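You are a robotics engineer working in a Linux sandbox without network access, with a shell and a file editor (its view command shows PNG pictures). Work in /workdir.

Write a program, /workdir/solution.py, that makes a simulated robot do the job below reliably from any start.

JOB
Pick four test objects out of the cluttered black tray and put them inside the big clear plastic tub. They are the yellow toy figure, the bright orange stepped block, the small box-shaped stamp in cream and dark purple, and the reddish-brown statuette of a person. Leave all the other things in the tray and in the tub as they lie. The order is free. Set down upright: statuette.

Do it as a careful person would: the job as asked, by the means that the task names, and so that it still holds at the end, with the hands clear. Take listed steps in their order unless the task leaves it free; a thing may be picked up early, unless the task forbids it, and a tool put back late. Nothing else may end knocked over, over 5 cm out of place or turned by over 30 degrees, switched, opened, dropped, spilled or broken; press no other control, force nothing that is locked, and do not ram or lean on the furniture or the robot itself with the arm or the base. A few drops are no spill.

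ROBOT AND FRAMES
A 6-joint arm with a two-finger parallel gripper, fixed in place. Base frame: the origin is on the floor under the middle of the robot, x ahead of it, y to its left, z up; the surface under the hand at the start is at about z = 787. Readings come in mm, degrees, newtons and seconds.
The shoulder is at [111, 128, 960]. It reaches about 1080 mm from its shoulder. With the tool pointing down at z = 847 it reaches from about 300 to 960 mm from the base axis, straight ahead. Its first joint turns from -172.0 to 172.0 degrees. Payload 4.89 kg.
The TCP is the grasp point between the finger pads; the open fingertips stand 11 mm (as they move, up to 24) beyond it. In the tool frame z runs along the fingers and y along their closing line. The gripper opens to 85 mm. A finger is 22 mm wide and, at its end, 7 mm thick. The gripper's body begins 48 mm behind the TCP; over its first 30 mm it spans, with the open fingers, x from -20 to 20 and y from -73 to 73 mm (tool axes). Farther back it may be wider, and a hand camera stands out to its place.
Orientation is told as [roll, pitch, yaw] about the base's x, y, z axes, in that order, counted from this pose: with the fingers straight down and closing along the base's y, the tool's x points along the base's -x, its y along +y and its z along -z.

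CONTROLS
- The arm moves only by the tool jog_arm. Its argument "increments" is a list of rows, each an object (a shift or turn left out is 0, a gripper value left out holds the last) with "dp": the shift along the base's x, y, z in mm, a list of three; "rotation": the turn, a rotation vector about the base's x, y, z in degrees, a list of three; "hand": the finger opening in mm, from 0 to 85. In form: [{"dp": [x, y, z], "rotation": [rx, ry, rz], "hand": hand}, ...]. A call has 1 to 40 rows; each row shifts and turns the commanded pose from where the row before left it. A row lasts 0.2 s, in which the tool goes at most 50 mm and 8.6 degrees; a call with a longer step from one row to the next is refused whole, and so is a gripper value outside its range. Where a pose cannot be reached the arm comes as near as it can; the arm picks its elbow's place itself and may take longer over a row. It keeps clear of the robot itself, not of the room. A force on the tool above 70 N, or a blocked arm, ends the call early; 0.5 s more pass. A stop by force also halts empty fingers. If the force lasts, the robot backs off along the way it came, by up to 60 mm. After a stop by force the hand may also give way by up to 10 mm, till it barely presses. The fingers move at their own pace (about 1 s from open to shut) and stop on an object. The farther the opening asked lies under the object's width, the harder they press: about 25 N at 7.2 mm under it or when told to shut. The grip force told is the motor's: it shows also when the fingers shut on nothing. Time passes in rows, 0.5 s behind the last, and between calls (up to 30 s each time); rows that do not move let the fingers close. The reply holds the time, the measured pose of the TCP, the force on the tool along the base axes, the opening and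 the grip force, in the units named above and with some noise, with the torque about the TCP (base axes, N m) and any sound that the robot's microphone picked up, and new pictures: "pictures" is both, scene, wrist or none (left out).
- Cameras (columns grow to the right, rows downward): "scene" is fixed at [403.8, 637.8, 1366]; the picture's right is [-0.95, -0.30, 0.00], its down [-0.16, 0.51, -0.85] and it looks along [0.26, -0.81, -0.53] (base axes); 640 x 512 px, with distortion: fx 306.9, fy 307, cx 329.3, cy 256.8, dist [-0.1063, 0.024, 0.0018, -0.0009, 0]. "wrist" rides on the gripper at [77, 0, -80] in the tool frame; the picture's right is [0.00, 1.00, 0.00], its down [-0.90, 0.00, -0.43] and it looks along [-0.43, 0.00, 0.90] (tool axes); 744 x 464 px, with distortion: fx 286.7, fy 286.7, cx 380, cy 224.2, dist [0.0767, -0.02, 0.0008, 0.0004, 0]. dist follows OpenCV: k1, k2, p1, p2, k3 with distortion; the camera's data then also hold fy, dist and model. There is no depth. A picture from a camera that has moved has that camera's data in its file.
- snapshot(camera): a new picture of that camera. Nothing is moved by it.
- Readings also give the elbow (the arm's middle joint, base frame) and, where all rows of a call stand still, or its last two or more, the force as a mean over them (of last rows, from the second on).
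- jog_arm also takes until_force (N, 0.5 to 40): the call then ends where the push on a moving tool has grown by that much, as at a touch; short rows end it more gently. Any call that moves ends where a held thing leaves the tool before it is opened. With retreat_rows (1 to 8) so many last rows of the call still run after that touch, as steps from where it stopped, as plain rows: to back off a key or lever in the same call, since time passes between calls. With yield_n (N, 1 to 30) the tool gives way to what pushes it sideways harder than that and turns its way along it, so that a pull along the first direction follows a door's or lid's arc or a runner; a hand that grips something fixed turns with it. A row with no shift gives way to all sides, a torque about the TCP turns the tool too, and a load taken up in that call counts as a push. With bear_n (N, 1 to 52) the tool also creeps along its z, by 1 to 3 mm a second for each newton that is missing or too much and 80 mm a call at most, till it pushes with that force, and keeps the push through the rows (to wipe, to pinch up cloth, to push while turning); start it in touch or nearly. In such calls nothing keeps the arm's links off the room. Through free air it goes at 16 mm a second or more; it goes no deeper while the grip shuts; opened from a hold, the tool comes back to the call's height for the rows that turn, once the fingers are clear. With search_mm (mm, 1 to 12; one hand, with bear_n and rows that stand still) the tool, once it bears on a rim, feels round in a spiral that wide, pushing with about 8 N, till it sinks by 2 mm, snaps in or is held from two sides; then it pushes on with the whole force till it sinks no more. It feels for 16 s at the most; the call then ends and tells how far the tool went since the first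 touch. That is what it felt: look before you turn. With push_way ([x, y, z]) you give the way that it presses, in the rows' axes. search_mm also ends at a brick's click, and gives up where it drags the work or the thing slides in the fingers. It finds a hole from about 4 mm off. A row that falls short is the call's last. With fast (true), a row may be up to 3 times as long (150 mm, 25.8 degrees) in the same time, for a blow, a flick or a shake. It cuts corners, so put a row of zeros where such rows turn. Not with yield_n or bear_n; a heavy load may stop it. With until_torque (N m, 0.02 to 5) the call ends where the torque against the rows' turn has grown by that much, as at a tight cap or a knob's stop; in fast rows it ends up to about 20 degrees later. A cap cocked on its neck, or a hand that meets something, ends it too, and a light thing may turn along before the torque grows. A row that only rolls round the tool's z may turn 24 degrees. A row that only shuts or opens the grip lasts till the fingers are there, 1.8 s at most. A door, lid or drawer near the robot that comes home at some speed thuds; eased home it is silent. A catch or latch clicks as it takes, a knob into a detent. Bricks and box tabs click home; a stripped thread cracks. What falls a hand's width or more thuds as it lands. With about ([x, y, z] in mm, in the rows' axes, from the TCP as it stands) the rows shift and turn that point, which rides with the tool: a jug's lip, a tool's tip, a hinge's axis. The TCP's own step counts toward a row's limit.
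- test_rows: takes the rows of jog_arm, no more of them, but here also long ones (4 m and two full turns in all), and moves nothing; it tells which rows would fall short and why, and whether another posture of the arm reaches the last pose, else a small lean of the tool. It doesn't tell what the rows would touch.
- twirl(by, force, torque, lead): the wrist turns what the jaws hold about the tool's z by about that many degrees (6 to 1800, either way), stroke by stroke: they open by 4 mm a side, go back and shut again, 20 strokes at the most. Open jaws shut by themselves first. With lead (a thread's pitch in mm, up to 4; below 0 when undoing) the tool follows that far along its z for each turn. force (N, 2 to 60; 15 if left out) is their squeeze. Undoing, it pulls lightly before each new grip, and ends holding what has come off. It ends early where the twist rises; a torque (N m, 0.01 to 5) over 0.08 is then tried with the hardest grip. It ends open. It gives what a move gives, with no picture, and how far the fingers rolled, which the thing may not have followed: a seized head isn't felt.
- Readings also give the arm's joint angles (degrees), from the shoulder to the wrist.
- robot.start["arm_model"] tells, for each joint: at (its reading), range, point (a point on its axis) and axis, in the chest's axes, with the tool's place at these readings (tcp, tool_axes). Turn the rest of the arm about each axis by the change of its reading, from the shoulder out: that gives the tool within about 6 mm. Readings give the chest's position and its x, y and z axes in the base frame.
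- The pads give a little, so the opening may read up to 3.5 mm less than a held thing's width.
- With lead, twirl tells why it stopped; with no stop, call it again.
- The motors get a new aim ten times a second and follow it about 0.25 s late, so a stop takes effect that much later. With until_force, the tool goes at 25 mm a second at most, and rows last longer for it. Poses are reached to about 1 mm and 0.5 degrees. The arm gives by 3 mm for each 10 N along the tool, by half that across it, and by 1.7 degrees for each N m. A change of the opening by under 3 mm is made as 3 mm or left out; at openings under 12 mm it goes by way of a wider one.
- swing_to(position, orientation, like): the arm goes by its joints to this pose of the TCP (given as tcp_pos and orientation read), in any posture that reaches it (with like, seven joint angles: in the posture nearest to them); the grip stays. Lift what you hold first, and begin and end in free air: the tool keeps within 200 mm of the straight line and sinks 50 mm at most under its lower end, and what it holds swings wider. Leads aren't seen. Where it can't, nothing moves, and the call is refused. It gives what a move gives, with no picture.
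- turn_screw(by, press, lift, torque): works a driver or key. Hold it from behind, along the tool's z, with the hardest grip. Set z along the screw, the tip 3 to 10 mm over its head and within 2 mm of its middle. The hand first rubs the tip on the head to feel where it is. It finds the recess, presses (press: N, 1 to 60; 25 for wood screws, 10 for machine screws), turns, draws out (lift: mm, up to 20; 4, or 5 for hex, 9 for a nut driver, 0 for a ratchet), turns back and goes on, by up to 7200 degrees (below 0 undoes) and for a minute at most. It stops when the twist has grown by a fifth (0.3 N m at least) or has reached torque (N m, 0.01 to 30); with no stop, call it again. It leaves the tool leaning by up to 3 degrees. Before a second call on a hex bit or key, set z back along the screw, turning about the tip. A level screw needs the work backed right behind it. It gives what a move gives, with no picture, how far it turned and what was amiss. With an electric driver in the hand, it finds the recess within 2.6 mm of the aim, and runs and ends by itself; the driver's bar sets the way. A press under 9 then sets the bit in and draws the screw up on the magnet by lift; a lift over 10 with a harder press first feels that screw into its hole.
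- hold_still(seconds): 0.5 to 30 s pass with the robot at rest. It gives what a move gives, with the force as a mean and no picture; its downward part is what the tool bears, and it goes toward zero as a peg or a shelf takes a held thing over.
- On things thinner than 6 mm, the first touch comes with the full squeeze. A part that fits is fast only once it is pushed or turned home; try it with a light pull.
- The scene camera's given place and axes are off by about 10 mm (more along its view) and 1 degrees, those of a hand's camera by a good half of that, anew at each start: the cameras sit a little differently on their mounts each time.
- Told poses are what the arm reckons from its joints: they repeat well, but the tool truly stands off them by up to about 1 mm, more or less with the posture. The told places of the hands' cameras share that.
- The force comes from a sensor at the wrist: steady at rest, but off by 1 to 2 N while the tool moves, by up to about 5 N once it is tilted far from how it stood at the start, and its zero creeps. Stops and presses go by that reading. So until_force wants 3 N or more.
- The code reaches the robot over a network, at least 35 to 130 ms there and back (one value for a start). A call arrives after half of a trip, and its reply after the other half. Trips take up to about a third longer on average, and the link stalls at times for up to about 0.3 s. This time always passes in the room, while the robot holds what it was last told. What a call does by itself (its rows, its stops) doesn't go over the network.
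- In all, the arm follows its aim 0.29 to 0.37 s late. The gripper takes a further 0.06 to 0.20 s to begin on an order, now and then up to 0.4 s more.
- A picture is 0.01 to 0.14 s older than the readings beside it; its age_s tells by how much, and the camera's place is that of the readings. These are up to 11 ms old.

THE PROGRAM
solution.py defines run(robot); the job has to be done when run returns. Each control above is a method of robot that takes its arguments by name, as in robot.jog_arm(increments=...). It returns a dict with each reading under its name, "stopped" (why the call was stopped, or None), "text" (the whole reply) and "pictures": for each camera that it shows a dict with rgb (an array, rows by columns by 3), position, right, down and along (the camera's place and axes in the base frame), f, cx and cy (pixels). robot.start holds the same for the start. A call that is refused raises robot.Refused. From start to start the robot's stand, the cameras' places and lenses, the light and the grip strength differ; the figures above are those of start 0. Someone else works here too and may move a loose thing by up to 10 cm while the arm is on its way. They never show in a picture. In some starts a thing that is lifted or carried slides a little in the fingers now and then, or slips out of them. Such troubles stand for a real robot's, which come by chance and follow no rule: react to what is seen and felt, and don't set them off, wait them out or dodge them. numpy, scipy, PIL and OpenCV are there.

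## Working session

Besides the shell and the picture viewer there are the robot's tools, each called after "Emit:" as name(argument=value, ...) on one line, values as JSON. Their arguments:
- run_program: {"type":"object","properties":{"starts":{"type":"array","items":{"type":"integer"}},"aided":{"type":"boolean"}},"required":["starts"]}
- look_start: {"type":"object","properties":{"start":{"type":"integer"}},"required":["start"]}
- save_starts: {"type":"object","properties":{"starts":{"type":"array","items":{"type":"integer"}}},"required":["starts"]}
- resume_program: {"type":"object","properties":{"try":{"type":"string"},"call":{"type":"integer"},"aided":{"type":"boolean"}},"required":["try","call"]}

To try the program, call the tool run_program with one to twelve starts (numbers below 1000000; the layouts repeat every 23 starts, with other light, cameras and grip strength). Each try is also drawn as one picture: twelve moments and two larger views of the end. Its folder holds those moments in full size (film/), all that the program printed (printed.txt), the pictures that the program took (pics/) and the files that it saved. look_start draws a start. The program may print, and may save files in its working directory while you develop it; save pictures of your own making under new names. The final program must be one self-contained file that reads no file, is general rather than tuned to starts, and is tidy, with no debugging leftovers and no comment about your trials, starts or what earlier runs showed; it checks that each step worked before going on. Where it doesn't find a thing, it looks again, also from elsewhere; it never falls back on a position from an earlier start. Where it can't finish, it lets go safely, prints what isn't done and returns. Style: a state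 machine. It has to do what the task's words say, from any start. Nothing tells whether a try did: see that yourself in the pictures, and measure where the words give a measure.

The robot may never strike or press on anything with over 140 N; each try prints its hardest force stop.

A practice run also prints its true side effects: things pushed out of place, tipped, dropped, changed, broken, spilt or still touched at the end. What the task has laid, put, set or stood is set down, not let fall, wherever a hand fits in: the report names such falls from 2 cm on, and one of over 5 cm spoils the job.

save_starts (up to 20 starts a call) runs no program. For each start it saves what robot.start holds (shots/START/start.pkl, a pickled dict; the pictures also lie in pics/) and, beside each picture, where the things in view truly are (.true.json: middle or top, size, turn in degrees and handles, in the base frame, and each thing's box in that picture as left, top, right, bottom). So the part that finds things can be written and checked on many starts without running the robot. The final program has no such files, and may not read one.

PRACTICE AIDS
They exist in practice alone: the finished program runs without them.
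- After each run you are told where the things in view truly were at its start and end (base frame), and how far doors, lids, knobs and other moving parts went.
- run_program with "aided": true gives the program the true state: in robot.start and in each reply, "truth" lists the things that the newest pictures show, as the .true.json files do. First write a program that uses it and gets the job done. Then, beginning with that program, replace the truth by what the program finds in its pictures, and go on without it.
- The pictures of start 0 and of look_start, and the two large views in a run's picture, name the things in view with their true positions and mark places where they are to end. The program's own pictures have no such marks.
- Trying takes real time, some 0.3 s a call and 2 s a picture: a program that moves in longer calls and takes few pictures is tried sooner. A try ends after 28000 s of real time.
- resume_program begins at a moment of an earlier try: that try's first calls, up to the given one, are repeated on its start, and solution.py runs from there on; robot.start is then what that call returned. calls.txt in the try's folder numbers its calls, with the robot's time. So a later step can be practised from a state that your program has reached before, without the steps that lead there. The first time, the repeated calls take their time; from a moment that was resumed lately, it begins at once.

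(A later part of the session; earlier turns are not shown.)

View /tmp/ends.png

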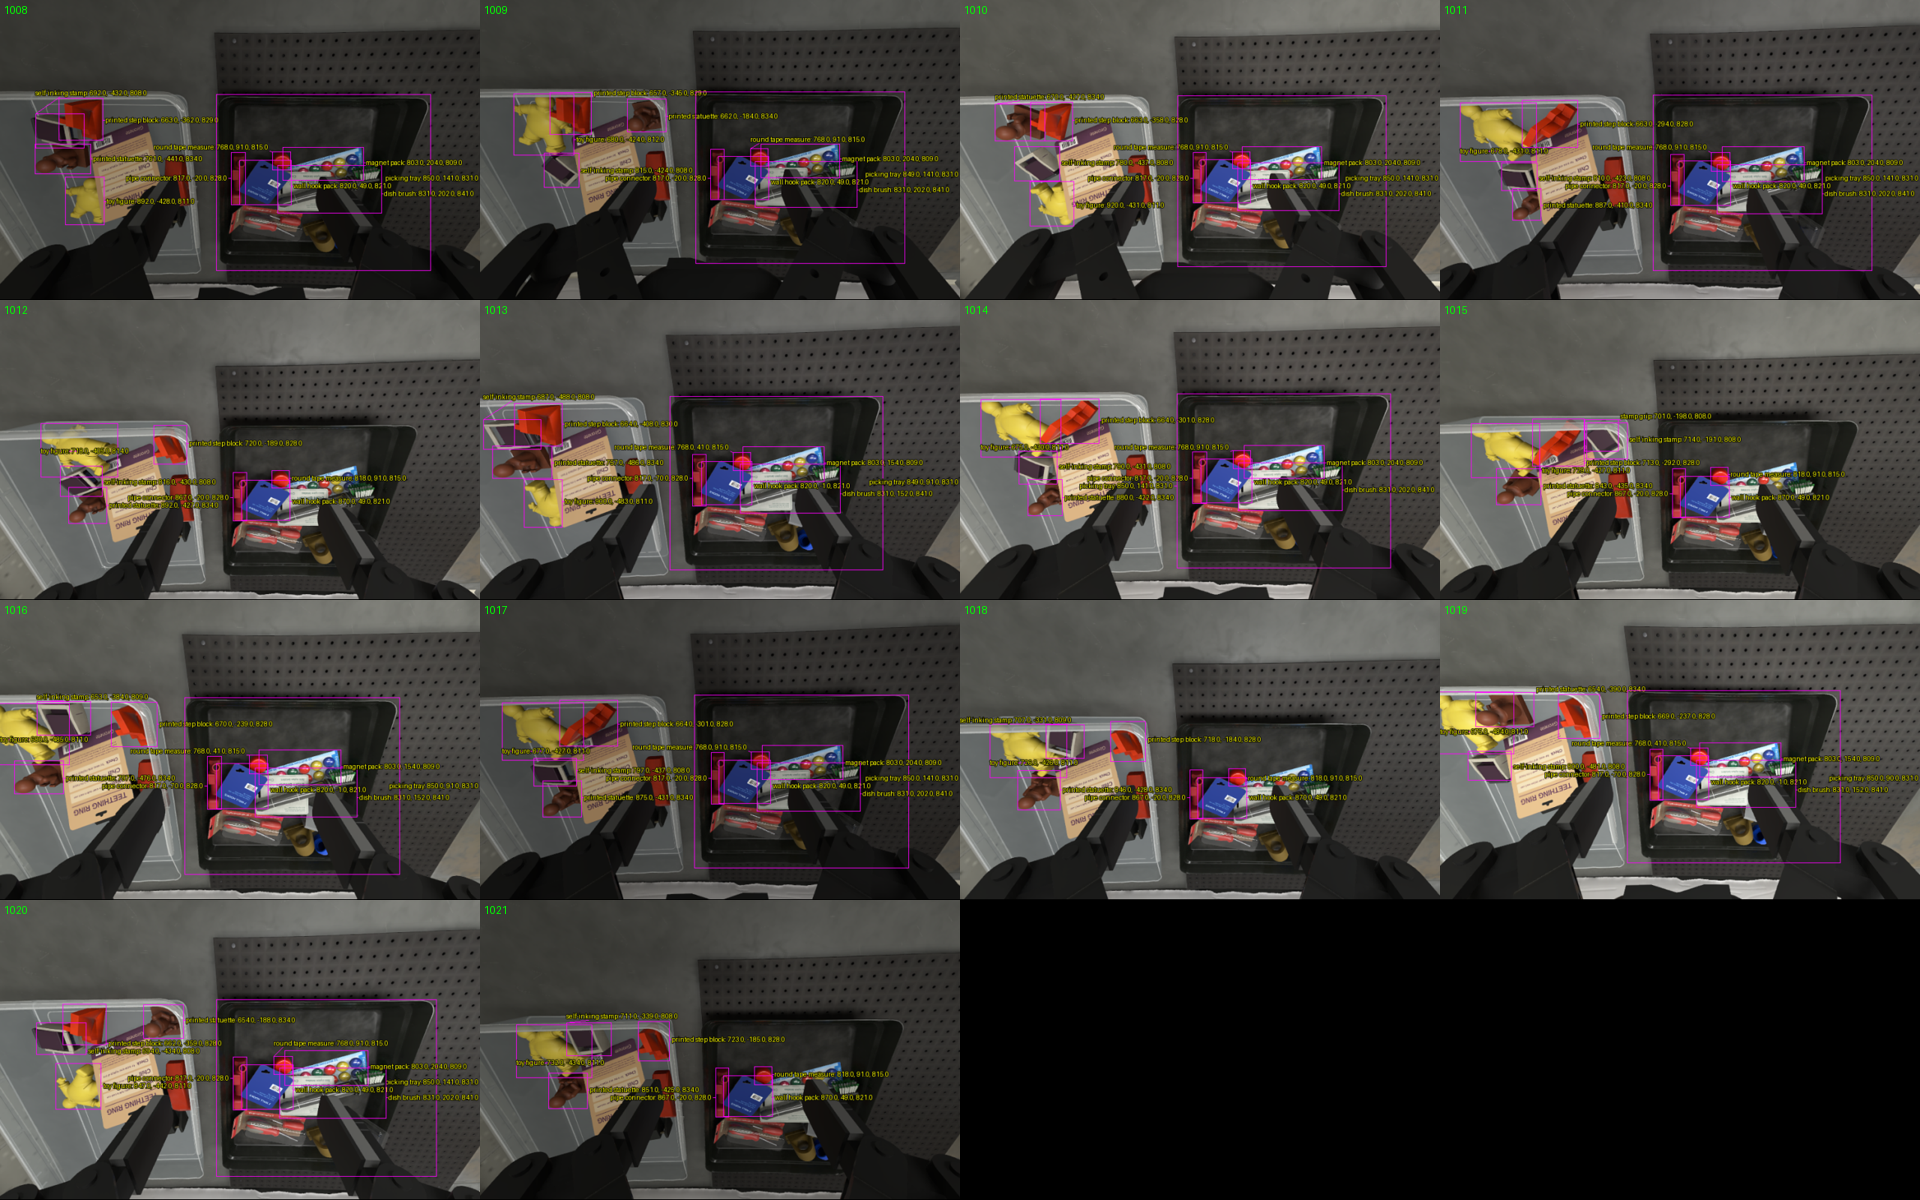

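View /tmp/s1018.png

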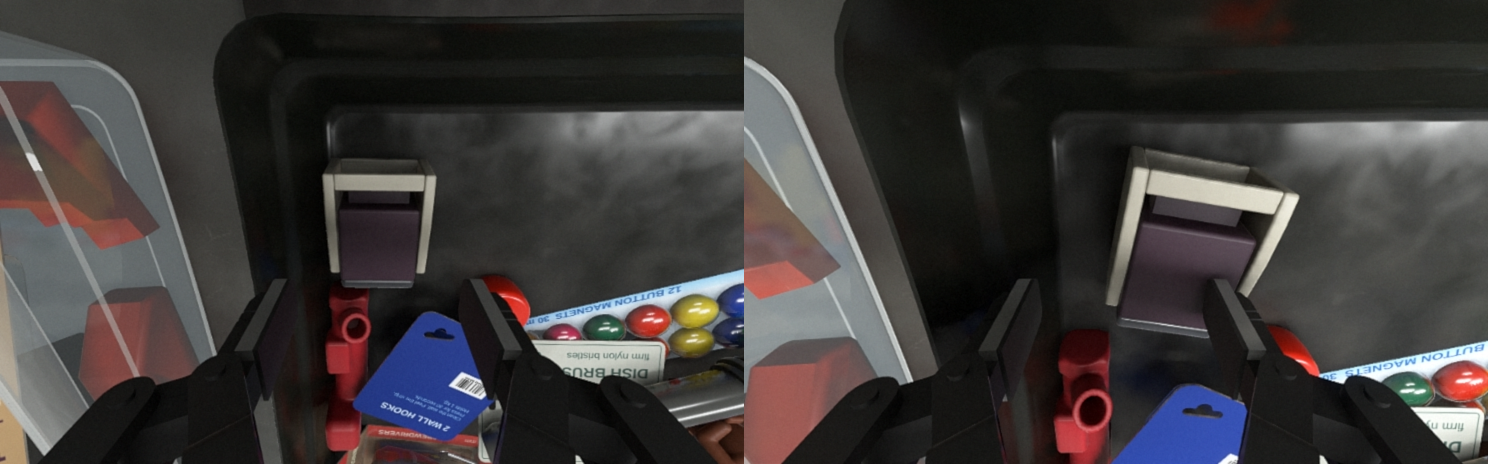

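View /tmp/sheet_1021.png

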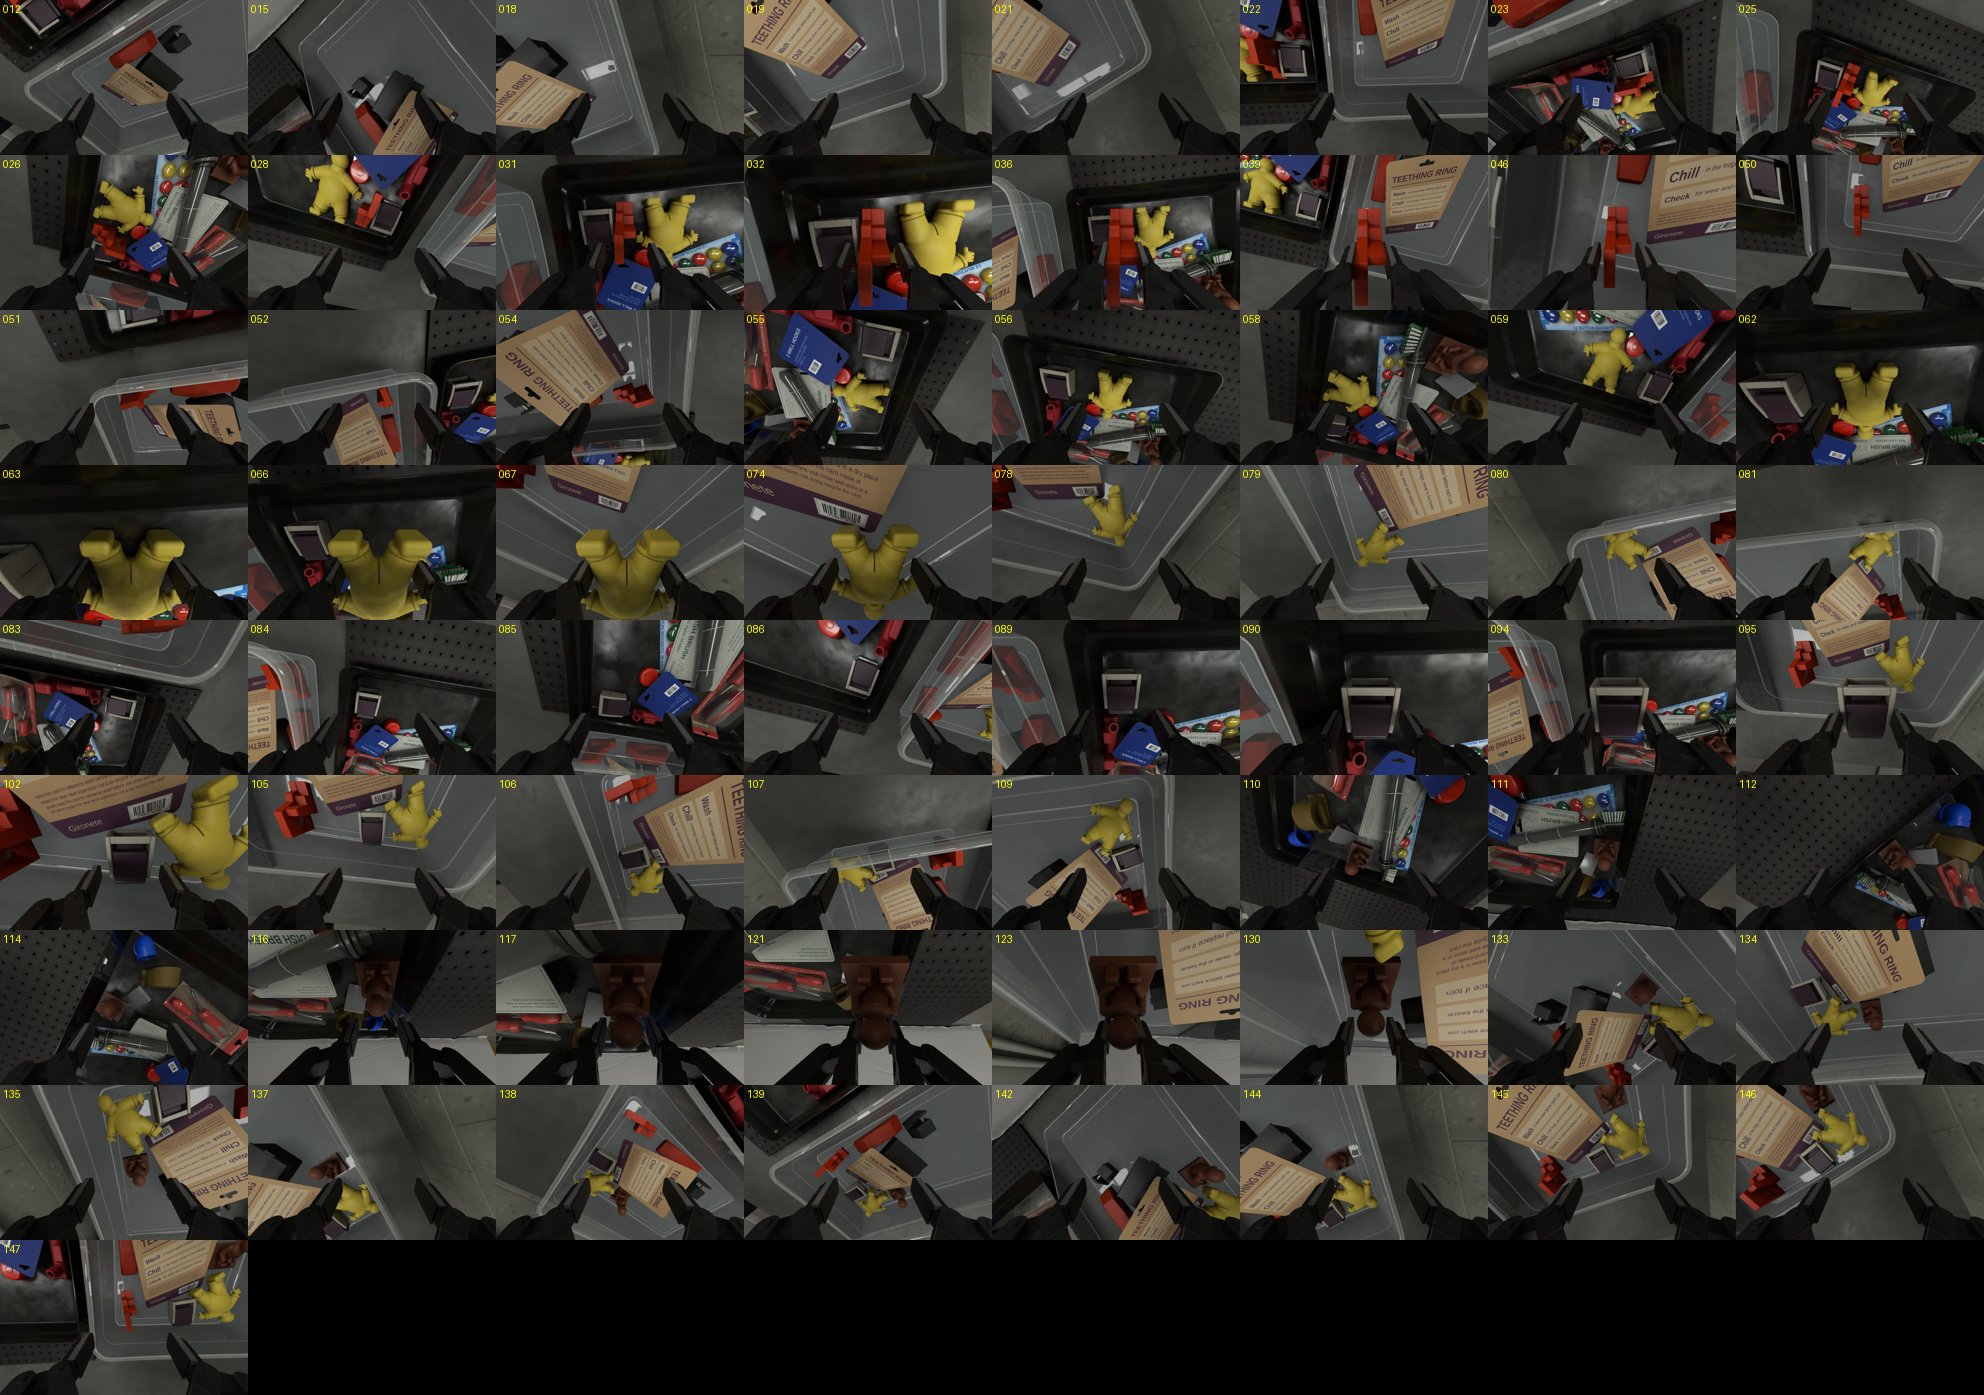

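```bash
cd /workdir; md5sum solution.py; python3 -m py_compile solution.py && echo compiles; grep -nE '^(import|from) ' solution.py; grep -nE '\bopen\(|truth|pickle|imwrite|imread|\.save\(|np\.load|TODO|DEBUG' solution.py; grep -n 'print(' solution.py
```

```text
2446d4662591c9722e6c5fd53190919f  solution.py
compiles
13:import collections
14:import itertools
16:import cv2
17:import numpy as np
18:from scipy import ndimage, optimize, spatial
19:from scipy.spatial.transform import Rotation
1524:                print(f'The step "{state.__name__}" failed: {fault}')
1542:                print(f'Not done: the {thing.name} ' + ('lies in the tub, but could not be set down anew.'
1705:            print('The tub and the tray were not both found.')
```

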